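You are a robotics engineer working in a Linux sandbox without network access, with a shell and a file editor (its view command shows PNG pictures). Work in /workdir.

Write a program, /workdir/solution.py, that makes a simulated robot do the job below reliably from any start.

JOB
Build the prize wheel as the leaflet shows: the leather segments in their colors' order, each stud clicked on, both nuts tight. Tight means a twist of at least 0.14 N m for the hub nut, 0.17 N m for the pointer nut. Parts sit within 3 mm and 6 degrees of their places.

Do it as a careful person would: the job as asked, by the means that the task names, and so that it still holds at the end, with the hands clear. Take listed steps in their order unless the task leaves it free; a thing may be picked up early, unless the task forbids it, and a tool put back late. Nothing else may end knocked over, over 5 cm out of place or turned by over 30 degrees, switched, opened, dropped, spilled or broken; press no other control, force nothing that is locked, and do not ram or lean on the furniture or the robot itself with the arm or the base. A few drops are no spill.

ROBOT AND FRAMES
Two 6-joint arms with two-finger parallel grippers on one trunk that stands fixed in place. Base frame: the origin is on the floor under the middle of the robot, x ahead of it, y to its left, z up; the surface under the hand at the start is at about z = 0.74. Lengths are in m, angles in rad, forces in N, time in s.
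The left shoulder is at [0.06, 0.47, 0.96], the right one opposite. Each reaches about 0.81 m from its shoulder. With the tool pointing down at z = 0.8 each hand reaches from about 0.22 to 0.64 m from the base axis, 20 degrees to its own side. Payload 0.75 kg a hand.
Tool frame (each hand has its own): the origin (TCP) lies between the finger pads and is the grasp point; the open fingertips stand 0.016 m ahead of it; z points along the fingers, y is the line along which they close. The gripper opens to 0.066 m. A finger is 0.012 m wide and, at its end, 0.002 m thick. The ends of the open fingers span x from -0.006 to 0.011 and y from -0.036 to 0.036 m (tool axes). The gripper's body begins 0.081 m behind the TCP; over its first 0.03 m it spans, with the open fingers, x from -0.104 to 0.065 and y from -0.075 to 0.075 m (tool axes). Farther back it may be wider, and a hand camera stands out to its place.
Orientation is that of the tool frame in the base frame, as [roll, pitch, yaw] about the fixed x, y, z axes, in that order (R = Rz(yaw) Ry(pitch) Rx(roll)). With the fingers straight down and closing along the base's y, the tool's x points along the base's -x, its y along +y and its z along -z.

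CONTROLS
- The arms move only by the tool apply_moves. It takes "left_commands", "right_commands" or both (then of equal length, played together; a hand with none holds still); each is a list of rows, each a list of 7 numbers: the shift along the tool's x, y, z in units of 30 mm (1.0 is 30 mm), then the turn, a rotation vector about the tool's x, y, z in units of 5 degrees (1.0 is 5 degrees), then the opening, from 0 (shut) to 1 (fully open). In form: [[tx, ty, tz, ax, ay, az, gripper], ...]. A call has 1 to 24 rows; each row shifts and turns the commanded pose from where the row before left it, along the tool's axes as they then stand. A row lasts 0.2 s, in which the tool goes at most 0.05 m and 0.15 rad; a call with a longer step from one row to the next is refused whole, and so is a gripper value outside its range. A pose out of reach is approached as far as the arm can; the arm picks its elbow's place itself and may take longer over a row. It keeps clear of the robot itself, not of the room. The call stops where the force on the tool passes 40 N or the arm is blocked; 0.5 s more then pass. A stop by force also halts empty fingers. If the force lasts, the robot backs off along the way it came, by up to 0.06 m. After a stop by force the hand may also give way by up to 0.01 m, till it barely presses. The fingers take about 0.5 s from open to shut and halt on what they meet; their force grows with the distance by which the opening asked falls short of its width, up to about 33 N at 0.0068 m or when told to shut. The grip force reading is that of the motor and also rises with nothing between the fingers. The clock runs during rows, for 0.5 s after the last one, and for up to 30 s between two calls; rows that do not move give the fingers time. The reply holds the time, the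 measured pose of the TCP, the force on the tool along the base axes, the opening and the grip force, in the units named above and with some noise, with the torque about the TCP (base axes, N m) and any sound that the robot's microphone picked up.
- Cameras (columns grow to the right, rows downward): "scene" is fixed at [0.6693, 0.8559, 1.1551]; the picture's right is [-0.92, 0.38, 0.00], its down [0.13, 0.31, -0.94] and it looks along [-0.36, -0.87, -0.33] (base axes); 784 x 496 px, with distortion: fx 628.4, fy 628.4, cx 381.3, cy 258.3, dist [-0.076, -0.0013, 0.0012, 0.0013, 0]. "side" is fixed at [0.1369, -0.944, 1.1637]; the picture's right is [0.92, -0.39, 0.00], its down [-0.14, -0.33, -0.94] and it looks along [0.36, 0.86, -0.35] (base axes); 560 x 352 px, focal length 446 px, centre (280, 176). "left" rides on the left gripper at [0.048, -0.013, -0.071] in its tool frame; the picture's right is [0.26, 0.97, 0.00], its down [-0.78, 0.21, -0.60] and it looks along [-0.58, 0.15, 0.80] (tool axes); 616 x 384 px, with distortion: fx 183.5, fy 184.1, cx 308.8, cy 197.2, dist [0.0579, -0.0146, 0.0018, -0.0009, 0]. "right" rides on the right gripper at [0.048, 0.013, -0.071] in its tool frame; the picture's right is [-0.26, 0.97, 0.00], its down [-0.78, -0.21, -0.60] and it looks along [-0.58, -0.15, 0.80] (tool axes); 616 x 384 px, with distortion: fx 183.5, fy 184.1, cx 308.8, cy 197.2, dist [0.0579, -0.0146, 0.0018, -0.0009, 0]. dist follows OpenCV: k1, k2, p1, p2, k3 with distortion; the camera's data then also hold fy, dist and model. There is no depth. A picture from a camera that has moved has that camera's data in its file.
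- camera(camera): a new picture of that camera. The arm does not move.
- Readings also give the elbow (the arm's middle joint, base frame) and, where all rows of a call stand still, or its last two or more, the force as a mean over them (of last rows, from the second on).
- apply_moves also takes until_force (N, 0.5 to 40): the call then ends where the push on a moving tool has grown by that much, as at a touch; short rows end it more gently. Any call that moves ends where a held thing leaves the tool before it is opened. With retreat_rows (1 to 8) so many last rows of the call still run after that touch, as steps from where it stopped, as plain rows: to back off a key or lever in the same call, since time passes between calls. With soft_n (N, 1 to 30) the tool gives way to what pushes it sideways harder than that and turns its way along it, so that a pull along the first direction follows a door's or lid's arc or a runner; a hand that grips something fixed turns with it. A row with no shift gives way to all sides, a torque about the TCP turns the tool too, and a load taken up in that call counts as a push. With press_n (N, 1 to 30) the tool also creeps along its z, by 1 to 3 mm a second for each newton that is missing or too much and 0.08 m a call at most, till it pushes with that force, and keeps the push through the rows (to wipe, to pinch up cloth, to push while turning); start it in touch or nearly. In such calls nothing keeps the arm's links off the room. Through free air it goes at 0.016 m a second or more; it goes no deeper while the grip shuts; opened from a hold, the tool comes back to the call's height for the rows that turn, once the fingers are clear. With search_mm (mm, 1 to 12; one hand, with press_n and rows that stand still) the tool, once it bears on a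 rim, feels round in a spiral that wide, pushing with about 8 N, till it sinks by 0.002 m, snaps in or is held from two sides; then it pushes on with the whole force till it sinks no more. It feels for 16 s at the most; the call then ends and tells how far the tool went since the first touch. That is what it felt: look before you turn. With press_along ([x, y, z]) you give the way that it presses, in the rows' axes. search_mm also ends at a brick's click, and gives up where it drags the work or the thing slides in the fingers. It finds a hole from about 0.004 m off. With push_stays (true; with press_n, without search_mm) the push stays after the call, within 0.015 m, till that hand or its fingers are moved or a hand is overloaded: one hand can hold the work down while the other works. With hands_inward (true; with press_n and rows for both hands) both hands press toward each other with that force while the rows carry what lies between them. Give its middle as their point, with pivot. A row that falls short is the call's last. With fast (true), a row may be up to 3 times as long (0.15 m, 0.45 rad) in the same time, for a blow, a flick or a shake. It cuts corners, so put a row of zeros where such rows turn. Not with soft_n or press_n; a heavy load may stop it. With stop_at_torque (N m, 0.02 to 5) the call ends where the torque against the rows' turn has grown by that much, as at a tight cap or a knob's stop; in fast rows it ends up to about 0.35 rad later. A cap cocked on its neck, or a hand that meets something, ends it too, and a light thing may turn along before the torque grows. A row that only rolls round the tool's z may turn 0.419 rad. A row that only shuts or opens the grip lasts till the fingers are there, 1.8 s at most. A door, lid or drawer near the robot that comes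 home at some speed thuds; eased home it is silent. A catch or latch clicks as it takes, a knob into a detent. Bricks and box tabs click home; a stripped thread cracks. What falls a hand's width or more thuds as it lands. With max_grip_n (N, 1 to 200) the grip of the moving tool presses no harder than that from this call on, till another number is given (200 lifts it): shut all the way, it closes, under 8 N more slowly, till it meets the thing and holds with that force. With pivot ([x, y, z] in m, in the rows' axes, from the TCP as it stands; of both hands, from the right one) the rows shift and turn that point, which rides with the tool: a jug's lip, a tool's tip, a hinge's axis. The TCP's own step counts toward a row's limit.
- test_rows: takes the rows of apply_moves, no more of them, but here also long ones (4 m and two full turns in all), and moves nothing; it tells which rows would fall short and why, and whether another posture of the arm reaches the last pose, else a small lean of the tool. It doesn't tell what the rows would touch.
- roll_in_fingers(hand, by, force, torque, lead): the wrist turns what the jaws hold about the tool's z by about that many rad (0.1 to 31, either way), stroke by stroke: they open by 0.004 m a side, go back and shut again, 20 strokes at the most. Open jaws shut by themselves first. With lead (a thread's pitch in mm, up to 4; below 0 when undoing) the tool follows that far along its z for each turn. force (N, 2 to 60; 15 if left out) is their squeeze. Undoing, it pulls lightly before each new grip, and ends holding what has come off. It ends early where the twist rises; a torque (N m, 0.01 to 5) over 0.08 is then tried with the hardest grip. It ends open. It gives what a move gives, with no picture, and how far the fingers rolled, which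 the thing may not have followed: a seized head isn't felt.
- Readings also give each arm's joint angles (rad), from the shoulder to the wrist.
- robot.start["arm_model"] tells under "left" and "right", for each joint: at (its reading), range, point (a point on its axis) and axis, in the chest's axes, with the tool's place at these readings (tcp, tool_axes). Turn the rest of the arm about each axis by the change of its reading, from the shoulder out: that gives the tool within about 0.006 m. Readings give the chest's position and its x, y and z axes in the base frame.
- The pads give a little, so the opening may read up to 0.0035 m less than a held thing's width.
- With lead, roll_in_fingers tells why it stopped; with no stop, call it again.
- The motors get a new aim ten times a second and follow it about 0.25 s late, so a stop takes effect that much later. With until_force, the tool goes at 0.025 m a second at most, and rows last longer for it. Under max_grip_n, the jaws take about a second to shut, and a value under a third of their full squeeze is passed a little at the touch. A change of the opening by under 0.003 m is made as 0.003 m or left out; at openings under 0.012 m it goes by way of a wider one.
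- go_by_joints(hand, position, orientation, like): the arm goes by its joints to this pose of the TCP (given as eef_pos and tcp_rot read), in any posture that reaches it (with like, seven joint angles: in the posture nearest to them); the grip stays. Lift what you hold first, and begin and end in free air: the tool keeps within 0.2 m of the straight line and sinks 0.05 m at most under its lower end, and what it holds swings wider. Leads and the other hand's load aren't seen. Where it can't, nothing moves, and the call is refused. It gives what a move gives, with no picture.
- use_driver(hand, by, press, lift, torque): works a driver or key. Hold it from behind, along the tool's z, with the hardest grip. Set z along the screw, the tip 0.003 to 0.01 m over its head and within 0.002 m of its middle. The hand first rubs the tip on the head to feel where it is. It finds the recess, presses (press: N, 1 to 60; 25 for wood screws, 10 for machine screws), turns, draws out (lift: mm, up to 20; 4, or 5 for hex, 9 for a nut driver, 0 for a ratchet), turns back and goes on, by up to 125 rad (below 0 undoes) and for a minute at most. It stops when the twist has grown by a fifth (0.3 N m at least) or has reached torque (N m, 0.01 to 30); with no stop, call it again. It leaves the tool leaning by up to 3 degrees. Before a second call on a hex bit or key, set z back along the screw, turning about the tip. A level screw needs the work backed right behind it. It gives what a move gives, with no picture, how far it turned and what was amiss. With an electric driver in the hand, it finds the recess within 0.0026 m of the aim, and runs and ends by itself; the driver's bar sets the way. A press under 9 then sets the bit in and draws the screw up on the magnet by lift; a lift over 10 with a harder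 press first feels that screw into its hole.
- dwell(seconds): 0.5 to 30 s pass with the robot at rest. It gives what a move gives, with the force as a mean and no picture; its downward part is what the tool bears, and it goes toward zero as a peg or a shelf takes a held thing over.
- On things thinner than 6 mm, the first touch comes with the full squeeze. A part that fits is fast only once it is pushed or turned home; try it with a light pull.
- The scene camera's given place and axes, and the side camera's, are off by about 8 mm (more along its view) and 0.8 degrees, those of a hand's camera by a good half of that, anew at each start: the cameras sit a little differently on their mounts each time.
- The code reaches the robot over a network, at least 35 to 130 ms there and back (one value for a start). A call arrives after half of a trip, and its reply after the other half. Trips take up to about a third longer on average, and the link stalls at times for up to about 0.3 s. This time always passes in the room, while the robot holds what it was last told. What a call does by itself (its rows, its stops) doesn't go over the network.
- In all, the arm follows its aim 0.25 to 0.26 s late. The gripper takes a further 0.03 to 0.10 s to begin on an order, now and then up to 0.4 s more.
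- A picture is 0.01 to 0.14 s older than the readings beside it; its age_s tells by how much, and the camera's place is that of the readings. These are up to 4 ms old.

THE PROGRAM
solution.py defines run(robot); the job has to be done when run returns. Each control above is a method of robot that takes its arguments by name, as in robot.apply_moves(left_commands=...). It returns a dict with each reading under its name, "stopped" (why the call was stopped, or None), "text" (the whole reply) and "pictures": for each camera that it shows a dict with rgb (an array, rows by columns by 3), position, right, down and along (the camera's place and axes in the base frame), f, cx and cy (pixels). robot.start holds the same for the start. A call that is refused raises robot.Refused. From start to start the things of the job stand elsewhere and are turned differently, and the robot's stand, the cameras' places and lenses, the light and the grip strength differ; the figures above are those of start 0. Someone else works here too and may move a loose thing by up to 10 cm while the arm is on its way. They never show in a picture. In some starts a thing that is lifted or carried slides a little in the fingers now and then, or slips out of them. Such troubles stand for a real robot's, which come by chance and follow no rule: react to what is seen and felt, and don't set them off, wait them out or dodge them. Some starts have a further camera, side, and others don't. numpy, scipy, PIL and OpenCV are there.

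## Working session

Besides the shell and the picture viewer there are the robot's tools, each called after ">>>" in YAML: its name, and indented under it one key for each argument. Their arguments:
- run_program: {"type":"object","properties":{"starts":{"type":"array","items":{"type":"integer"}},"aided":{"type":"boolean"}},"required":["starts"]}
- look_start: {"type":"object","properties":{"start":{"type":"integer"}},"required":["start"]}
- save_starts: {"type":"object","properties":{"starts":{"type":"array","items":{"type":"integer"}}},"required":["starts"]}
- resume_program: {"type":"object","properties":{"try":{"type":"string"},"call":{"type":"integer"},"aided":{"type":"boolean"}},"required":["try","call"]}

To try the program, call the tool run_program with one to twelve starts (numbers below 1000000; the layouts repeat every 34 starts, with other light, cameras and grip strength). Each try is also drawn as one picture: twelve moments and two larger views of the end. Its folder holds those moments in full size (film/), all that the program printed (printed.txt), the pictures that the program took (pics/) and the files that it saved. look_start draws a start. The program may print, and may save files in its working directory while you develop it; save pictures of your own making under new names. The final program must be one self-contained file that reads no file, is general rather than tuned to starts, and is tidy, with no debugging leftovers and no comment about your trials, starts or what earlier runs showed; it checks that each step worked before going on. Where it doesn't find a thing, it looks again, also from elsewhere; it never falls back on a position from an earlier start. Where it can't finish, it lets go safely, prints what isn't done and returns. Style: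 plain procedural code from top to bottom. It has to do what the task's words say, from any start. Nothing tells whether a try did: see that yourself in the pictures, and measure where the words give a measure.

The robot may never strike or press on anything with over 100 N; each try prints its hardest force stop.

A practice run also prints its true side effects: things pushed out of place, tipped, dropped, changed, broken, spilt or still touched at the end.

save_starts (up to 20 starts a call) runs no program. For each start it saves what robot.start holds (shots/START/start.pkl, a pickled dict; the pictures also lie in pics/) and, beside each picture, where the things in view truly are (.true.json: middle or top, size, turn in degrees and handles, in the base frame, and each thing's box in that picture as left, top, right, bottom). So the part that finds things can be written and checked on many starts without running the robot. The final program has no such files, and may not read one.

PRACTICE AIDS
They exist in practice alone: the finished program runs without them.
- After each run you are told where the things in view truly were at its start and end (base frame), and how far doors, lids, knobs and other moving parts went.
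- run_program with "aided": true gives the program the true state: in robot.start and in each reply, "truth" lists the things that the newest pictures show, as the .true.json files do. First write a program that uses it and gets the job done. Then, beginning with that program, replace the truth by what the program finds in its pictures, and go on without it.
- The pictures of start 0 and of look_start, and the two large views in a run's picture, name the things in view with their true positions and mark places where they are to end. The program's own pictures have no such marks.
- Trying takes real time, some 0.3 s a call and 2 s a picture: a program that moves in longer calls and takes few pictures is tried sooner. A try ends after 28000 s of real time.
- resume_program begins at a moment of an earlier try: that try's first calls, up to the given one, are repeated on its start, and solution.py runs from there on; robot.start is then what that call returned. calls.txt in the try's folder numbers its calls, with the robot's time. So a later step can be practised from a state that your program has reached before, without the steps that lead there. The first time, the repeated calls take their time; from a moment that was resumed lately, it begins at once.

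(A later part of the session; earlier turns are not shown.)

```bash
cd /workdir && cat src/e_survey.py src/f_motion.py
```

```text
SEGMENTS = ('blue', 'cream', 'red', 'green', 'black', 'yellow')
STUDS = tuple(f'stud {number}' for number in range(1, 7))
PARTS = {'plinth': ('plinth', 'slate'), 'disc': ('disc', 'brown'), **{name: ('segment', name) for name in SEGMENTS},
         'cover': ('cover', 'silver'), 'bush': ('bush', 'silver'), 'arrow': ('arrow', 'orange'),
         'post': ('post', 'brown'), 'hub nut': ('hub nut', 'black'), 'pointer nut': ('pointer nut', 'brass'),
         **{name: ('stud', 'brass') for name in STUDS}}
TUMBLERS = ('stud', 'post', 'hub nut', 'pointer nut')


def find_camera_mount(views):
    """Learns how a camera sits on its gripper from the fingers in its pictures."""
    view = Record(**vars(views[0]))
    view.rgb = np.percentile([other.rgb for other in views], 75, axis=0).astype(np.float32)
    camera, sides = view.hand.camera, finger_frames(np.eye(4), view.opening)
    blades = solid([carry(side, BLADE * MM) / MM for side in sides])
    blades.sharp[:] = False
    for reaches in ((24, 18, 12, 9, 6, 4), (4, 3, 2, 1.5)):
        tool = inverse(camera.local)
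        rows = relative_sway(view.hand.wobble, camera)
        roots = [(solid([KNUCKLE * [1.1, 1, 1], FINGER_ROOT]), tool @ side) for side in sides]
        if reaches[0] > 4:
            fit = Record(frame=tool)
        fit = fit_shape(view, blades, fit.frame, tool, rows @ world.covariance @ rows.T, roots, reaches)
    if fit.score > 0.6:
        correct(0.5 * fit.rows @ rows, 0.5 * (fit.misses - fit.rows @ gap(fit.frame, tool)))
    return fit.score


def find_mat(views):
    cell, seen = 4 * MM, np.zeros((250, 400), np.uint8)
    for view in views:
        enter(view)
        ground = spot(view, pixel_grid(view), MAT)[0]
        blue = cv2.erode(((colour_map(view) == 0) & view.inside).astype(np.uint8), disk(3)) > 0
        near = norm(ground - place(view.hand.camera)[:3, 3]) < 0.45
        cells = ((ground[blue & near & in_work_area(ground), :2] + [0, 0.8]) / cell).astype(int)
        seen[cells[:, 0], cells[:, 1]] = 1
    seen = cv2.morphologyEx(cv2.morphologyEx(seen, cv2.MORPH_CLOSE, disk(3)), cv2.MORPH_OPEN, disk(5))
    if not seen.any():
        raise Trouble('the mat is not to be seen')
    corners = (cv2.boxPoints(cv2.minAreaRect(cv2.findNonZero(seen)))[:, ::-1] + 0.5) * cell - [0, 0.8]
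    short = min(corners[1] - corners[0], corners[2] - corners[1], key=norm)
    mat = put_thing('mat', 'mat', pose([*corners.mean(0), TABLE], spin(wrap(heading(short), np.pi) * Z)),
                    np.diag(np.square([5 * MM, 5 * MM, 0.1 * MM, 1e-4, 1e-4, 0.01])))
    for view in views:
        enter(view)
        track(view, mat)


def find_part(name, views, tumbled=False, around=None, skip=()):
    """Searches views for a part and enters it where it shows best. Tells whether it was found."""
    kind, colour = PARTS[name]
    skip = [world.things.get(name), *skip]
    found = []
    for view in views:
        enter(view)
        best_of_patch = {fit.label: fit for fit in reversed(search(view, kind, colour, skip, tumbled, around))}
        found += [fit for fit in best_of_patch.values() if fit.score > 0.6]
    groups = [sorted((fit for fit in found if norm(fit.point - first.point) < doubt_of_place(first)),
                     key=lambda fit: -fit.merit) for first in found]
    for hand in world.hands.values():
        recall(hand)
    group = max(groups, key=lambda fits: fits[0].merit + 0.1 * (fits[1].merit if fits[1:] else 0), default=None)
    if group is None or group[0].merit < 1.2:
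        return False
    thing = put_thing(name, kind, group[0].rest, resting_doubt(SHAPES[kind], group[0].rest))
    for fit in group:
        if fit.merit > 1.2:
            enter(fit.view)
            absorb(fit.view, thing, fit)
            recall(fit.view.hand)
    return True


def doubt_of_place(fit):
    return 0.012 if 'mat' in world.things else 0.05


def study(views):
    """Works out the arms' errors, the mat and all parts from a round of pictures."""
    for hand in world.hands.values():
        find_camera_mount([view for view in views if view.hand is hand])
    for name, (kind, _) in PARTS.items():
        if kind not in ('stud', 'hub nut', 'pointer nut'):
            find_part(name, views)
    find_mat(views)
    for name, (kind, _) in PARTS.items():
        if find_part(name, views, tumbled=kind == 'stud'):
            world.things[name].sure = kind not in ('stud', 'hub nut', 'pointer nut')


# ---------------------------------------------------------------- moving an arm

FULL_OPENING = 0.066
TRAVEL_HEIGHT = 0.878
JOINT_STIFFNESS = np.array([43, 265, 227, 10.4, 37, 10.4])
PAD = np.array([3.5, 0, 11]) * MM


def begin_motion(robot):
    world.robot = robot
    for hand in world.hands.values():
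        hand.slack, hand.grip, hand.reply = np.zeros(6), 1.0, robot.start
        hand.command = hand.joints - droop(hand, hand.joints)[0]


def joints_at(hand, tool):
    """The joint readings at which the tool truly has a pose."""
    return joints_for(hand.side, inverse(place(hand.parent)) @ tool, LINKS + hand.errors[6:]) - hand.errors[:6]


def tool_at(hand, joints):
    return place(hand.parent) @ chain(hand.side, joints + hand.errors[:6], LINKS + hand.errors[6:])[0]


def reachable(hand, tool, stretch=0.0):
    joints = joints_at(hand, tool)
    return (joints > JOINT_RANGE[0] - stretch * (np.arange(6) == 2)).all() and (joints < JOINT_RANGE[1]).all()


def levers(hand, joints, point):
    """How fast each joint moves a point of the tool."""
    frame, motions = chain(hand.side, joints)
    return motions[:3, :6] + np.cross(motions[3:, :6].T, carry(frame, point)).T


def droop(hand, joints):
    """How far the joints sag under the arm's weight, and how far their friction lets them trail."""
    speeds = levers(hand, joints, -0.1 * Z)
    sag = -speeds[2] * [0, 0.04, 0.033, 0, 0, 0]
    return sag, np.array([0.0022 / norm(speeds[:, 0]), -0.026 * speeds[2, 1], 0.008, 0.003, 0.003, 0.0045])


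def free_joints(hand):
    """Where the joints come to rest under their present aim if nothing touches the arm."""
    sag, play = droop(hand, hand.joints)
    return hand.command + sag - play * hand.slack


def anchor(hand, share=1.0):
    """Infers from the readings of a free arm where its motors aim."""
    hand.command = hand.command + share * (hand.joints - free_joints(hand))


def recall(hand):
    """Puts the arm of the estimate where the last readings have it."""
    hand.opening = hand.reply[hand.name + '_grip_width']
    set_joints(hand, joints_for(hand.side, inverse(hand.shoulder) @ tool_reading(hand.reply, hand.name)))


def take_reply(hand, reply):
    hand.reply = reply
    recall(hand)
    if 'commanded pose is now the measured one' in reply['text']:
        hand.command, hand.slack = hand.joints, np.zeros(6)


def drive(hand, path, **options):
    """Sends the motors' aim through a list of joint angles."""
    rows = []
    for joints in path:
        start, frame = hand.command, chain(hand.side, hand.command)[0]
        whole = gap(frame, chain(hand.side, joints)[0])
        count = int(max(norm(whole[:3]) / 0.04, norm(whole[3:]) / 0.13, abs(joints - start).max() / 0.16)) + 1
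        for share in np.arange(1, count + 1) / count:
            before, frame = frame, chain(hand.side, start + share * (joints - start))[0]
            rows.append([*(gap(before, frame) / np.repeat([0.03, 5 * DEG], 3)).tolist(), float(hand.grip)])
        hand.command, hand.slack = joints, np.clip(hand.slack + (joints - start) / droop(hand, joints)[1], -1, 1)
    for first in range(0, len(rows), 24):
        take_reply(hand, world.robot.apply_moves(**{hand.name + '_commands': rows[first:first + 24]}, **options))
        if hand.reply['stopped']:
            anchor(hand, 'commanded pose is now the measured one' not in hand.reply['text'])
            raise Trouble(f'the {hand.name} arm was stopped: {hand.reply["stopped"]}')


def follow(hand, path, force=None, learn=0.5):
    """Moves the joints along a path in spite of sag and friction, bearing on what it touches with a force.

    learn is how far the end of the path may be trusted to lie in free air.
    """
    aims, before, slack = [], free_joints(hand), hand.slack
    for joints in path:
        sag, play = droop(hand, joints)
        if force is not None:
            joints = joints + force @ levers(hand, joints, PAD) / JOINT_STIFFNESS
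        slack = np.where(abs(joints - before) > 5e-4, np.sign(joints - before), slack)
        aims.append(joints - sag + play * slack)
        before = joints
    drive(hand, aims)
    anchor(hand, learn if force is None else 0.0)


def line(hand, start, goal, spacing=0.02):
    """Joint angles along a straight move of the tool."""
    step = gap(start, goal)
    count = int(max(norm(step[:3]) / spacing, norm(step[3:]) / 0.1)) + 1
    return [joints_at(hand, nudge(start, step * share)) for share in np.arange(1, count + 1) / count]


def glide(hand, goal, spacing=0.02, **options):
    follow(hand, line(hand, place(hand), goal, spacing), **options)


def settle(hand, goal, tolerance=1 * MM, tries=4):
    """Corrects a free arm until the pads are where the goal has them, above all sideways."""
    for _ in range(tries):
        miss = carry(goal, PAD) - carry(place(hand), PAD)
        if norm(gap(place(hand), goal)[3:]) > 1.2 * DEG:
            glide(hand, goal)
        elif norm(miss * [1, 1, 0.4]) > tolerance:
            pulls = levers(hand, hand.joints, PAD)[:, :3]
            step = np.linalg.solve(pulls.T @ pulls + 1e-3 * np.eye(3), pulls.T @ miss)
            follow(hand, [hand.joints + np.r_[step, 0, 0, 0]])


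def relax(hand):
    """Takes all push out of the arm, which friction then holds where it is."""
    drive(hand, [hand.joints - droop(hand, hand.joints)[0]])
    hand.slack = np.zeros(6)


def set_grip(hand, opening):
    """Opens or shuts the fingers on the spot."""
    hand.grip = min(opening / FULL_OPENING, 1.0)
    take_reply(hand, world.robot.apply_moves(**{hand.name + '_commands': [[0] * 6 + [float(hand.grip)]]}))


def lowest(hand, tool):
    """How far down the gripper and its load reach."""
    points = [carry(tool, GRIPPER_CORNERS)]
    if hand.held:
        points.append(carry(tool @ hand.held.local, hand.held.shape.points))
    return np.vstack(points)[:, 2].min()


def aloft(hand, tool):
    """The pose raised over all parts, and drawn toward the shoulder if it is too far out there."""
    tool = raised(tool, max(0.0, TRAVEL_HEIGHT - lowest(hand, tool)))
    inward = (hand.shoulder - tool)[:3, 3] * [1, 1, 0]
    while joints_at(hand, tool)[2] < JOINT_RANGE[0, 2] - 0.15 and norm(tool[:2, 3] - hand.shoulder[:2, 3]) > 0.3:
        tool = pose(0.005 * inward) @ tool
    return tool


def sweep(hand, goal):
    """Takes the tool up, over everything and down to a goal."""
    start, end = aloft(hand, place(hand)), aloft(hand, goal)
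    path = line(hand, place(hand), start, 0.035)
    twists = joints_at(hand, start)[5], joints_at(hand, end)[5]
    wrists = [carry(frame, -LINKS[2] * Z) for frame in (start, end)]
    count = int(max(norm(wrists[1] - wrists[0]) / 0.07, abs(twists[1] - twists[0]) / 0.25, 2)) + 1
    for share in np.arange(1, count + 1) / count:
        axis = (1 - share) * start[:3, 2] + share * end[:3, 2]
        axes = tool_axes(0, np.arctan2(norm(axis[:2]), -axis[2]), heading(axis))
        joints = joints_at(hand, pose((1 - share) * wrists[0] + share * wrists[1] + LINKS[2] * axes[:, 2], axes))
        joints[5] = (1 - share) * twists[0] + share * twists[1]
        path.append(joints_at(hand, aloft(hand, tool_at(hand, joints))))
    follow(hand, path + path[-1:] + line(hand, end, goal, 0.03), learn=1.0)


def park(hand):
    rest = pose([0.28, -0.5 * hand.side, 0.98], tool_axes(0))
    if norm((place(hand) - rest)[:3, 3]) > 0.05:
        sweep(hand, rest)


def travel(hand, goal):
    """Takes the tool to a goal, with the other arm out of the way."""
    for other in world.hands.values():
        if other is not hand:
            park(other)
    sweep(hand, goal)


def snap(hand):
    view = make_view(hand, world.robot.camera(camera=hand.name)['pictures'][hand.name])
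    enter(view)
    return view


def outward(hand, point):
    return heading(np.asarray(point) - hand.shoulder[:3, 3])


def span(hand, points):
    """The level distance of points from a hand's shoulder."""
    return norm(np.asarray(points)[..., :2] - hand.shoulder[:2, 3])


def nearest_hand(point):
    return min(world.hands.values(), key=lambda hand: span(hand, point))


def survey():
    """Pictures of the whole work area from both hands."""
    views = []
    for hand in world.hands.values():
        hand.grip = 1.0
        for x, y, z in ((0.29, 0.1, 0.96), (0.37, 0.06, 0.97), (0.46, 0.14, 0.96), (0.56, 0.4, 0.95),
                        (0.45, 0.44, 0.96), (0.31, 0.42, 0.96)):
            point = np.array([x, -hand.side * y - 0.05, z])
            goals = (pose(point, tool_axes(15 * DEG * hand.side, tilt * DEG, outward(hand, point)))
                     for tilt in range(0, 45, 4))
            travel(hand, next(goal for goal in goals if reachable(hand, goal)))
            views.append(snap(hand))
    return views
```

```bash
cd /workdir && cat src/g_plan.py src/h_handling.py
```

```text
# ---------------------------------------------------------------- choosing grips and places

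# Where the pads take each kind of part (mm), and the tool's yaws that fit it (degrees; None for any).
GRIPS = {'plinth': ((0, 0, 36), None), 'bush': ((0, 0, 8), None), 'disc': ((0, 0, 22), None),
         'segment': ((-3.3, 0, 7), (90, 270)), 'stud': ((0, 0, 6.5), None), 'cover': ((0, 0, 8), None),
         'hub nut': ((0, 0, 12), None), 'post': ((0, 0, 36), (0, 90, 180, 270)), 'arrow': ((10, 0, 6.2), (0, 180)),
         'pointer nut': ((0, 0, 11), None)}
FINGERTIP = BLADE[:2] * [MM, 0, MM]
EASY_SPAN = 0.55
CELL = 4 * MM


def skin(shape, spacing):
    """Points along all edges of a shape."""
    return np.vstack([np.linspace(*ends, int(norm(ends[1] - ends[0]) / spacing) + 2) for ends in shape.ends])


BARE_FINGER, BARE_BODY = solid([BLADE, KNUCKLE, FINGER_ROOT]), solid([BODY])
FINGER_SKIN, BODY_SKIN = skin(BARE_FINGER, 4 * MM), skin(BARE_BODY, 10 * MM)


def distance_to(shape, frame, points):
    """How near points come to a shape, up to 2 cm."""
    points, nearest = carry(inverse(frame), points), 0.02
    for hull in shape.hulls:
        near = points[norm(points - hull.middle) < hull.radius + 0.02]
        if len(near):
            nearest = min(nearest, (near @ hull.planes[:, :3].T + hull.planes[:, 3]).max(1).min())
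    return nearest


def leaflet_distance(points):
    """How near points come to the room of the leaflet, which leans back behind the mat."""
    offset = points - place(world.things['mat'])[:3, 3]
    front = MAT_SIZE[0] / 2 + 0.3 * offset[:, 2] - offset[:, 0]
    return np.maximum(front, abs(offset[:, 1]) - 0.25).min()


def room(tool, opening, skip=None):
    """The least distance of the gripper from things. The floor counts as 4 mm lower than it is."""
    pieces = [(BARE_FINGER, frame, FINGER_SKIN) for frame in finger_frames(tool, opening)]
    pieces.append((BARE_BODY, tool, BODY_SKIN))
    points = np.vstack([carry(frame, spots) for _, frame, spots in pieces])
    nearest = min(points[:, 2].min() - TABLE + 4 * MM, leaflet_distance(points))
    for thing in world.things.values():
        frame = place(thing)
        if thing.kind == 'mat':
            nearest = min(nearest, distance_to(thing.shape, raised(frame, -4 * MM), points))
        elif thing is not skip and norm((frame - tool)[:2, 3]) < thing.shape.radius + 0.22:
            corners = carry(frame, thing.shape.points)
            nearest = min(nearest, distance_to(thing.shape, frame, points),
                          *(distance_to(shape, piece, corners) for shape, piece, _ in pieces))
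    return nearest


def crowding(tool, opening, skip=None, turn=0.0):
    """How cramped the gripper is, with the wheel turned by an angle; infinite if it touches."""
    disc = world.things['disc']
    present, disc.local = disc.local, turned(disc.local, turn)
    free = room(tool, opening, skip)
    disc.local = present
    return np.inf if free < 1 * MM else max(0.0, 5 - free / MM) * 0.4


def strain(hand, tool):
    """How awkward a pose is for the arm; infinite if it or the way up from it is out of reach."""
    joints = joints_at(hand, tool)
    if (joints < JOINT_RANGE[0]).any() or (joints > JOINT_RANGE[1] - 0.1).any() or joints[5] < JOINT_RANGE[0, 5] + 0.1:
        return np.inf
    if not reachable(hand, raised(tool, 0.03), 0.1):
        return np.inf
    return 0.1 * joints[5] ** 2 + 0.5 * joints[3] ** 2 + 3 * max(0, 0.95 - joints[2])


def option(frame, cost=0.0, turn=0.0):
    """A pose to choose, with its cost and the turn of the wheel that it needs."""
    return Record(frame=frame, cost=cost, turn=turn)


def cheapest(hand, options, opening, skip, limit):
    """The tool pose with the lowest cost under a limit, counting strain and crowding."""
    best = None
    rated = [option(choice.frame, choice.cost + strain(hand, choice.frame), choice.turn)
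             for choice in options if choice.cost < limit]
    for choice in sorted(rated, key=lambda choice: choice.cost):
        if choice.cost >= limit:
            break
        choice.cost += crowding(choice.frame, opening, skip, choice.turn)
        if choice.cost < limit:
            best, limit = choice, choice.cost
    return best


def pads_at(point, axes, floor):
    """The tool with its pads at a point, or as much higher as keeps its tips off a floor."""
    tips = (FINGERTIP - PAD) @ axes[2] + point[2]
    return pose(point - axes @ PAD + max(0, floor + 2 * MM - tips.min()) * Z, axes)


def tips_on(point, axes):
    """The tool with its fingertips resting on a point."""
    return pose(point - axes @ FINGERTIP.mean(0) + np.ptp(FINGERTIP @ axes[2]) / 2 * Z, axes)


def approach_opening(thing):
    return min(thing.shape.width + 14 * MM, FULL_OPENING)


def release_opening(thing):
    return thing.shape.width + 8 * MM


def plan_move(thing, places, most_tilt=45, keep_turn=False):
    """The best hand and grip with which an upright thing gets to one of some places, or None."""
    point, yaws = np.array(GRIPS[thing.kind][0]) * MM, GRIPS[thing.kind][1] or range(0, 360, 20)
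    groups = [[yaw] for yaw in yaws] if keep_turn or thing.shape.symmetry == 1 else [yaws]
    tilts = sorted(range(-most_tilt, most_tilt + 1, 5), key=abs)
    best, limit = None, np.inf
    for tilt, hand, group in itertools.product(tilts, world.hands.values(), groups):
        grips = [pads_at(point, tool_axes(yaw * DEG, tilt * DEG), 0) for yaw in group]
        starts = [option(place(thing) @ grip, max(tilt / 15, -tilt / 20)) for grip in grips]
        start = cheapest(hand, starts, approach_opening(thing), None, limit)
        if start:
            ends = [option(end.frame @ grip, start.cost + end.cost, end.turn) for end in places for grip in grips]
            end = cheapest(hand, ends, release_opening(thing), thing, limit)
            if end:
                grip, limit = inverse(place(thing)) @ start.frame, end.cost
                best = Record(hand=hand, grip=grip, target=end.frame @ inverse(grip), turn=end.turn, cost=end.cost,
                              tilt=tilt)
    return best


def clearance(skip):
    """A function that tells how far points on the table are from things."""
    free = np.ones((400, 250), np.uint8)
    for thing in world.things.values():
        if thing.kind != 'mat' and thing not in skip:
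            cells = (carry(place(thing), thing.shape.points)[:, :2] + [0, 0.8]) / CELL
            cv2.fillConvexPoly(free, cv2.convexHull(cells.round().astype(np.int32)), 0)
    distances = cv2.distanceTransform(free, cv2.DIST_L2, 5) * CELL

    def at(points):
        cells = np.clip((points[..., :2] + [0, 0.8]) / CELL, 0, [249, 399]).round().astype(int)
        return distances[cells[..., 1], cells[..., 0]]
    return at


def free_places(thing, receiver, giver):
    """Places on the mat where one hand can leave a thing upright for another."""
    radius = norm((thing.shape.points - thing.shape.middle)[:, :2]).max()
    points = np.array([(x, y, MAT) for x in np.arange(0.28, 0.62, 0.01) for y in np.arange(-0.5, 0.5, 0.01)])
    free = clearance([thing])(points) - radius
    costs = ((0.04 - free).clip(0) / 0.02 + (span(receiver, points) - EASY_SPAN).clip(0) / 0.01
             + (span(giver, points) - EASY_SPAN).clip(0) / 0.05 + norm(points - place(thing)[:3, 3]) / 0.5
             + ~on_mat(points, radius + 0.025) * 0.5)
    costs[(free < 8 * MM) | ~on_mat(points, min(radius + 0.01, 0.04))] = np.inf
    places = []
    while len(places) < 5 and costs.min() < np.inf:
        places.append((points[costs.argmin()], costs.min()))
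        costs[norm(points - places[-1][0]) < 0.035] = np.inf
    yaws = np.arange(0, 360, 30) * DEG if thing.shape.symmetry in (1, 4) else [0.0]
    return [option(rested(thing.shape, spin(yaw * Z), point), cost) for point, cost in places for yaw in yaws]


def plan_righting(thing):
    """A grip and a place with which a tumbled part gets as nearly upright as it can, or None."""
    frame = place(thing)
    point = carry(frame, np.array(GRIPS[thing.kind][0]) * MM)
    hand, floor = nearest_hand(point), carry(frame, thing.shape.points)[:, 2].min()
    lines = [frame[:3, :3] @ spin(yaw * DEG * Z) @ Y for yaw in GRIPS[thing.kind][1] or range(0, 360, 10)]
    flattest = min(abs(across[2]) for across in lines)
    yaws = {round(heading(across) / DEG - 90) for across in lines if abs(across[2]) < flattest + 0.03}
    spots = {tuple(end.frame[:2, 3]): end for end in free_places(thing, hand, hand)}.values()
    choices = []
    for yaw, first, last in itertools.product(yaws, range(-45, 46, 5), range(-45, 46, 5)):
        tool = pads_at(point, tool_axes(yaw * DEG, first * DEG), floor)
        left = np.arccos(np.clip(tool_axes(0, last * DEG)[2] @ tool[:3, :3].T @ frame[:3, 2], -1, 1)) / DEG
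        if left < lean(frame) / DEG - 15:
            choices.append((max(0, left - 12) / 6 + (first ** 2 + last ** 2) / 1500, yaw, first, last, tool))
    best, limit, starts = None, np.inf, {}
    for cost, yaw, first, last, tool in sorted(choices, key=lambda choice: choice[0]):
        if (yaw, first) not in starts:
            starts[yaw, first] = cheapest(hand, [option(tool)], approach_opening(thing), None, limit - cost)
        if starts[yaw, first]:
            grip = inverse(frame) @ tool
            ends = [option(set_on_floor(thing, grip, pose(end.frame[:3, 3], tool_axes(way * DEG, last * DEG))),
                           cost + starts[yaw, first].cost + end.cost)
                    for end in spots for way in range(0, 360, 30) if cost + end.cost < limit]
            end = cheapest(hand, ends, release_opening(thing), thing, limit)
            if end:
                best, limit = Record(hand=hand, grip=grip, target=end.frame @ inverse(grip), cost=end.cost), end.cost
    return best


def set_on_floor(thing, grip, tool):
    """The tool raised or lowered until its tips or the thing in its grip meet the floor."""
    points = np.vstack([carry(tool @ inverse(grip), thing.shape.points), carry(tool, FINGERTIP)])
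    return raised(tool, floor_height(tool[:3, 3]) - points[:, 2].min())


def plan_dial(turn):
    """The hand and the poses with which shut fingertips turn the wheel by an angle, or None."""
    disc, best, limit = world.things['disc'], None, np.inf
    shares = np.linspace(0, 1, 2 * int(abs(turn) / 0.25) + 3)
    segments = [thing.local[:3, 3] for thing in world.things.values()
                if thing.kind == 'segment' and thing.parent is disc]
    for tilt, hand, sector, side in itertools.product(range(0, 40, 8), world.hands.values(), range(6), (17, -17)):
        point = spin((60 * sector + side) * DEG * Z) @ [0.078, 0, 7.8 * MM]
        point[2] += 14 * MM * any(norm(point - segment) < 0.035 for segment in segments)
        points = [carry(turned(place(disc), share * turn), point) for share in shares]
        way = outward(hand, points[len(points) // 2])
        tools = [tips_on(point, tool_axes(way, tilt * DEG)) for point in points]
        cost = tilt / 15 + max(strain(hand, tool) for tool in tools) + hand.name.startswith('l') * 0.1
        for share, tool in zip(shares, tools):
            if cost < limit:
                cost += crowding(raised(tool, 6 * MM), 0, None, share * turn) / len(tools)
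        if cost < limit:
            best, limit = Record(hand=hand, tools=tools, opening=0), cost
    return best


def plan_slide(thing):
    """The hand and the poses with which two fingertips slide a flat part to where it is easier to grip, or None."""
    frame, free = place(thing), clearance([thing])
    top = carry(frame, np.array([*GRIPS[thing.kind][0][:2], 0]) * MM + thing.shape.height * Z)
    hand, outline = nearest_hand(top), skin(thing.shape, 0.01)
    way, least = outward(hand, top), min(free(carry(frame, outline)).min(), 6 * MM)
    grips = [pads_at(np.array(GRIPS[thing.kind][0]) * MM, tool_axes(yaw * DEG, tilt * DEG), 0)
             for yaw in GRIPS[thing.kind][1] or [0, 60, 120] for tilt in (-30, -15, 0, 15, 30)]

    def trouble(frame):
        wrists = np.array([carry(frame @ grip, -LINKS[2] * Z) for grip in grips])
        return max(span(hand, wrists).min(), 0.5) - 2 * min(free(carry(frame, outline)).min(), 0.015)

    choices = []
    for length, bearing, turn in itertools.product((0, 0.02, 0.04, 0.07), range(0, 360, 30), (-35, -20, 0, 20, 35)):
        moves = [pose(top + share * length * spin(bearing * DEG * Z)[:, 0], spin(share * turn * DEG * Z)) @ pose(-top)
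                 for share in np.linspace(0, 1, 6)]
        swept = np.array([carry(move @ frame, outline) for move in moves])
        climbs = (on_mat(swept) & (swept[..., 2] < MAT - 3 * MM)).sum(1)
        if free(swept).min() >= least and climbs.max() <= climbs[0] + 2 and in_work_area(swept[-1]).all():
            if on_mat(carry(moves[-1], top), 0.01) or not on_mat(top):
                choices.append((trouble(moves[-1] @ frame) + 0.05 * length, turn, moves))
    for cost, turn, moves in sorted(choices, key=lambda choice: choice[0])[:40]:
        for tilt in range(0, 50, 5):
            tools = [move @ tips_on(top, tool_axes(way - turn * DEG / 2, tilt * DEG)) for move in moves]
            if cost < trouble(frame) and all(strain(hand, tool) + crowding(tool, 0.014, thing) < 4 for tool in tools):
                return Record(hand=hand, tools=tools, opening=0.014)
    return None


def plan_drag(handle, rate):
    """A move of the plinth by a handle on its spindle. rate tells the cost of places for spindle and pointer pin."""
    plinth = world.things['plinth']
    frame = place(plinth)
    free = clearance([thing for thing in world.things.values() if thing.mounted or thing is plinth])
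    outline = carry(frame, skin(solid([plinth.shape.hulls[0].points / MM]), 0.01))
    corners = carry(frame, plinth.shape.hulls[0].points)
    shifts = np.array([(x, y, 0) for x in np.arange(-0.2, 0.1, 0.01) for y in np.arange(-0.3, 0.3, 0.01)] + [0 * Z])
    costs = rate(frame[:3, 3] + shifts, carry(frame, POINTER_PIN * X) + shifts) + norm(shifts) / 0.3
    for shift in shifts[np.argsort(costs)[:np.count_nonzero(costs < costs[-1] - 0.3)]]:
        if (on_mat(corners + shift, -0.01) >= on_mat(corners, -0.01)).all() and all(
                free(outline + share * shift).min() >= min(free(outline).min() - CELL, 0.01 + 0.1 * norm(share * shift))
                for share in np.linspace(0.1, 1, 10)):
            plan = plan_move(handle, [option(pose(shift) @ place(handle))], 35, keep_turn=True)
            if plan:
                plan.shift = shift
                return plan
    return None


# ---------------------------------------------------------------- keeping track of the parts

def middle(thing):
    return carry(place(thing), thing.shape.middle)


def unsettle(thing, amount):
    """Allows for a thing having moved by some millimetres in the ways that are open to it."""
    if thing.parent in world.hands.values():
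        loosen(thing, amount * np.array([MM, 0.1 * MM, MM, 0.003, 0.03, 0.003]), place(thing.parent) @ pose(PAD))
    elif thing.mounted and thing.kind == 'disc':
        loosen(thing, amount * MM / PIN_CIRCLE * np.r_[0, 0, 0, 0, 0, 1])
    elif not thing.mounted:
        loosen(thing, amount * np.array([MM, MM, 0.05 * MM, 0.001, 0.001, 0.3 * MM / thing.shape.radius]),
               pose(middle(thing)))


def look(hand, *things):
    """Takes a picture and fits things in it. Each thing's `seen` tells whether the picture bore it out."""
    view = snap(hand)
    for thing in things:
        thing.seen = track(view, thing)
        if thing.seen is False and thing.kind != 'mat':
            unsettle(thing, 5)
            thing.seen = track(view, thing)
    log('look', *('%s %s %.2f' % (t.name, t.seen, t.score) for t in things))
    return view


def vantage(hand, point, distance, twist=0.0):
    """A free pose of the tool that points at a spot from about that far."""
    way = outward(hand, point)
    choices = itertools.product((0, 0.02, 0.04, 0.07, 0.1, 0.15, 0.2), range(0, 50, 8))
    for extra, tilt in sorted(choices, key=lambda choice: choice[0] + choice[1] * MM):
        tool = pose(point, tool_axes(way + twist, tilt * DEG, way)) @ pose([0.02, 0, -distance - extra])
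        if strain(hand, tool) < np.inf and room(tool, FULL_OPENING) > 0.012:
            return tool
    raise Trouble('there is no place to look from')


def views_of(point, distance, twists):
    hand = nearest_hand(point)
    hand.grip, views = 1.0, []
    for twist in twists:
        travel(hand, vantage(hand, point, distance, twist * DEG))
        views.append(snap(hand))
    return views


def locate(name):
    """Makes sure of where and how a loose part lies, looking ever wider for it."""
    thing = world.things.get(name)
    if thing and thing.sure:
        return thing
    tumbled = PARTS[name][0] in TUMBLERS
    for wider in range(3):
        if wider == 1 and thing:
            find_part(name, views_of(last_seen, 0.13, (-70, 70)), tumbled, (last_seen, 0.25))
        elif wider == 2:
            find_part(name, survey(), tumbled)
        if name in world.things:
            thing, last_seen = world.things[name], middle(world.things[name]) * [1, 1, 0] + (MAT + 0.01) * Z
            if find_part(name, views_of(last_seen, 0.035 + thing.shape.radius, (-60, 60)), tumbled, (last_seen, 0.04)):
                log('located', name, middle(thing), 'lean %.0f' % (lean(place(thing)) / DEG), truth_near(thing))
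                return thing
        log('not found', name, wider)
    raise Trouble(f'the {name} is not to be found')


# ---------------------------------------------------------------- picking and placing

def over(hand, tool, height):
    """A pose above another, drawn back along the fingers as far as the arm's reach demands."""
    ways = [raised(backed(tool, share * height), (1 - share) * height) for share in np.linspace(0, 1, 5)]
    return next((way for way in ways if reachable(hand, way, 0.1)), ways[-1])


def same_turn(frame, like):
    """A round part's pose, turned about its axis to resemble another."""
    between = inverse(frame) @ like
    return turned(frame, np.arctan2(between[1, 0] - between[0, 1], between[0, 0] + between[1, 1]))


def grasp(thing, plan):
    """Shuts the fingers on a thing."""
    hand, first = plan.hand, place(thing)
    hand.grip = approach_opening(thing) / FULL_OPENING

    def goal():
        return (place(thing) if thing.shape.symmetry else same_turn(place(thing), first)) @ plan.grip

    travel(hand, over(hand, goal(), 0.06))
    look(hand, thing, world.things['mat'])
    if thing.seen is False:
        thing.sure = False
        raise Trouble(f'the {thing.name} is not where it was')
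    glide(hand, over(hand, goal(), 0.024))
    look(hand, thing)
    if thing.seen is False or room(goal(), approach_opening(thing)) < -1 * MM or not reachable(hand, goal(), 0.1):
        thing.sure = thing.seen
        raise Trouble(f'the {thing.name} cannot be gripped as planned')
    settle(hand, over(hand, goal(), 0.02), 1.5 * MM, 2)
    glide(hand, raised(goal(), 1 * MM), 0.01)
    settle(hand, goal(), 1 * MM, 2)
    log('grasp', thing.name, mmdeg(gap(goal(), place(hand))))
    set_grip(hand, 0)
    if abs(hand.opening + 1.2 * MM - thing.shape.width) > 3 * MM:
        log('opening', hand.opening)
        thing.sure = False
        raise Trouble(f'the fingers missed the {thing.name}')


def take(thing, plan):
    """Grips a thing and lifts it."""
    hand = plan.hand
    grasp(thing, plan)
    hang(thing, hand)
    hand.held, thing.mounted = thing, False
    loosen(thing, np.r_[1 * MM, 1.5 * MM, 0.5 * MM, 0.02, 0.02, 0.04], place(hand) @ pose(PAD))
    glide(hand, over(hand, place(hand), 0.03))
    look(hand, thing)
    log('held', hand.opening, mmdeg(gap(inverse(plan.grip), thing.local)))
    check_hold(hand)


def check_hold(hand):
    if abs(hand.opening + 1.2 * MM - hand.held.shape.width) > 4 * MM:
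        raise Trouble(f'the {hand.held.name} has slipped')


def open_and_back_off(hand, thing):
    relax(hand)
    set_grip(hand, release_opening(thing))
    glide(hand, over(hand, place(hand), 0.04))


def put_down(hand, target):
    """Leaves the held thing on the mat."""
    thing = hand.held

    def goal():
        frame = target if lean(target) > 5 * DEG or thing.shape.symmetry else same_turn(target, place(thing))
        return set_on_floor(thing, inverse(thing.local), frame @ inverse(thing.local))

    travel(hand, over(hand, set_on_floor(thing, inverse(thing.local), target @ inverse(thing.local)), 0.025))
    unsettle(thing, 1)
    look(hand, thing, world.things['mat'])
    check_hold(hand)
    glide(hand, raised(goal(), 3 * MM))
    glide(hand, goal(), force=-1.5 * Z)
    log('put down', mmdeg(gap(goal(), place(hand))))
    hang(thing, None)
    hand.held = None
    open_and_back_off(hand, thing)
    if lean(place(thing)) < 50 * DEG:
        upright = rested(thing.shape, same_turn(np.eye(4), place(thing))[:3, :3], middle(thing))
        put_thing(thing.name, thing.kind, upright, np.diag(np.square([2 * MM, 2 * MM, 0.3 * MM, 0.003, 0.003, 0.05])))
        look(hand, thing)
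    thing.sure = lean(target) < 5 * DEG and thing.seen


def stroke(thing, plan, push):
    """Moves a thing by pressing the fingertips on its top."""
    hand, before = plan.hand, place(thing)
    hand.grip = plan.opening / FULL_OPENING
    travel(hand, over(hand, plan.tools[0], 0.035))
    look(hand, thing)
    if thing.seen is False and not thing.mounted:
        thing.sure = False
        raise Trouble(f'the {thing.name} is not where it was')
    tools = [place(thing) @ inverse(before) @ tool for tool in plan.tools]
    glide(hand, raised(tools[0], 5 * MM))
    glide(hand, tools[0], force=-push * Z)
    start = place(hand)
    follow(hand, [joints_at(hand, tool) for tool in tools[1:] + tools[-1:]], force=-push * Z)
    log('stroke', mmdeg(gap(tools[0], start)), mmdeg(gap(tools[-1], place(hand))))
    end = place(hand)
    relax(hand)
    glide(hand, over(hand, place(hand), 0.04))
    return start, end


def wheel_turn():
    return heading(world.things['disc'].local[:3, 0])


def turn_wheel(goal, tolerance):
    """Dials the wheel to an angle on the plinth."""
    disc = world.things['disc']
    for _ in range(8):
        rest = wrap(goal - wheel_turn())
        log('wheel', rest / DEG)
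        if abs(rest) < tolerance:
            return
        step = rest / np.ceil(abs(rest) / (75 * DEG))
        plan = plan_dial(step) or plan_dial(step / 2)
        if plan is None:
            raise Trouble('the wheel is out of reach')
        tips = [carry(inverse(place(disc)) @ tool, FINGERTIP.mean(0)) for tool in stroke(disc, plan, 3.5)]
        disc.local = turned(disc.local, wrap(heading(tips[1]) - heading(tips[0])))
        unsettle(disc, 3 + 5 * abs(step))
        before = wheel_turn()
        look(plan.hand, disc)
        log('dial error', wrap(wheel_turn() - before) / DEG, truth_line(['disc']))
    raise Trouble('the wheel does not turn as it should')


def slide(thing):
    plan = plan_slide(thing) if thing.kind in ('segment', 'arrow') else None
    if plan is None:
        thing.sure = False
        raise Trouble(f'the {thing.name} is out of reach')
    start, end = stroke(thing, plan, 5)
    thing.local = end @ inverse(start) @ thing.local
    thing.sure = False


def drag_plinth(handle, rate):
    """Slides the plinth over the mat for as long as that improves its place."""
    plinth = world.things['plinth']
    for _ in range(3):
        plan = plan_drag(handle, rate)
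        if plan is None:
            return
        hand = plan.hand
        log('DRAG', hand.name, plan.tilt, plan.shift)
        grasp(handle, plan)
        start = place(hand)
        path = line(hand, start, pose(plan.shift) @ start, 0.008)
        follow(hand, path + path[-1:], force=8 * plan.shift / norm(plan.shift) - 3 * Z)
        log('dragged', (place(hand) - start)[:3, 3], force(hand))
        relax(hand)
        plinth.local = pose((carry(place(hand), PAD) - carry(start, PAD)) * [1, 1, 0]) @ plinth.local
        loosen(plinth, [3 * MM, 3 * MM, 0, 0, 0, 0.03 + 0.6 * norm(plan.shift)])
        unsettle(world.things['disc'], 5)
        open_and_back_off(hand, handle)
        travel(hand, vantage(hand, place(plinth)[:3, 3] + 0.06 * Z, 0.11, 0.0))
        look(hand, plinth, world.things['disc'], world.things['mat'])
        log('plinth', place(plinth)[:3, 3], heading(place(plinth)[:3, 0]) / DEG, truth_line(['plinth', 'disc']))
```

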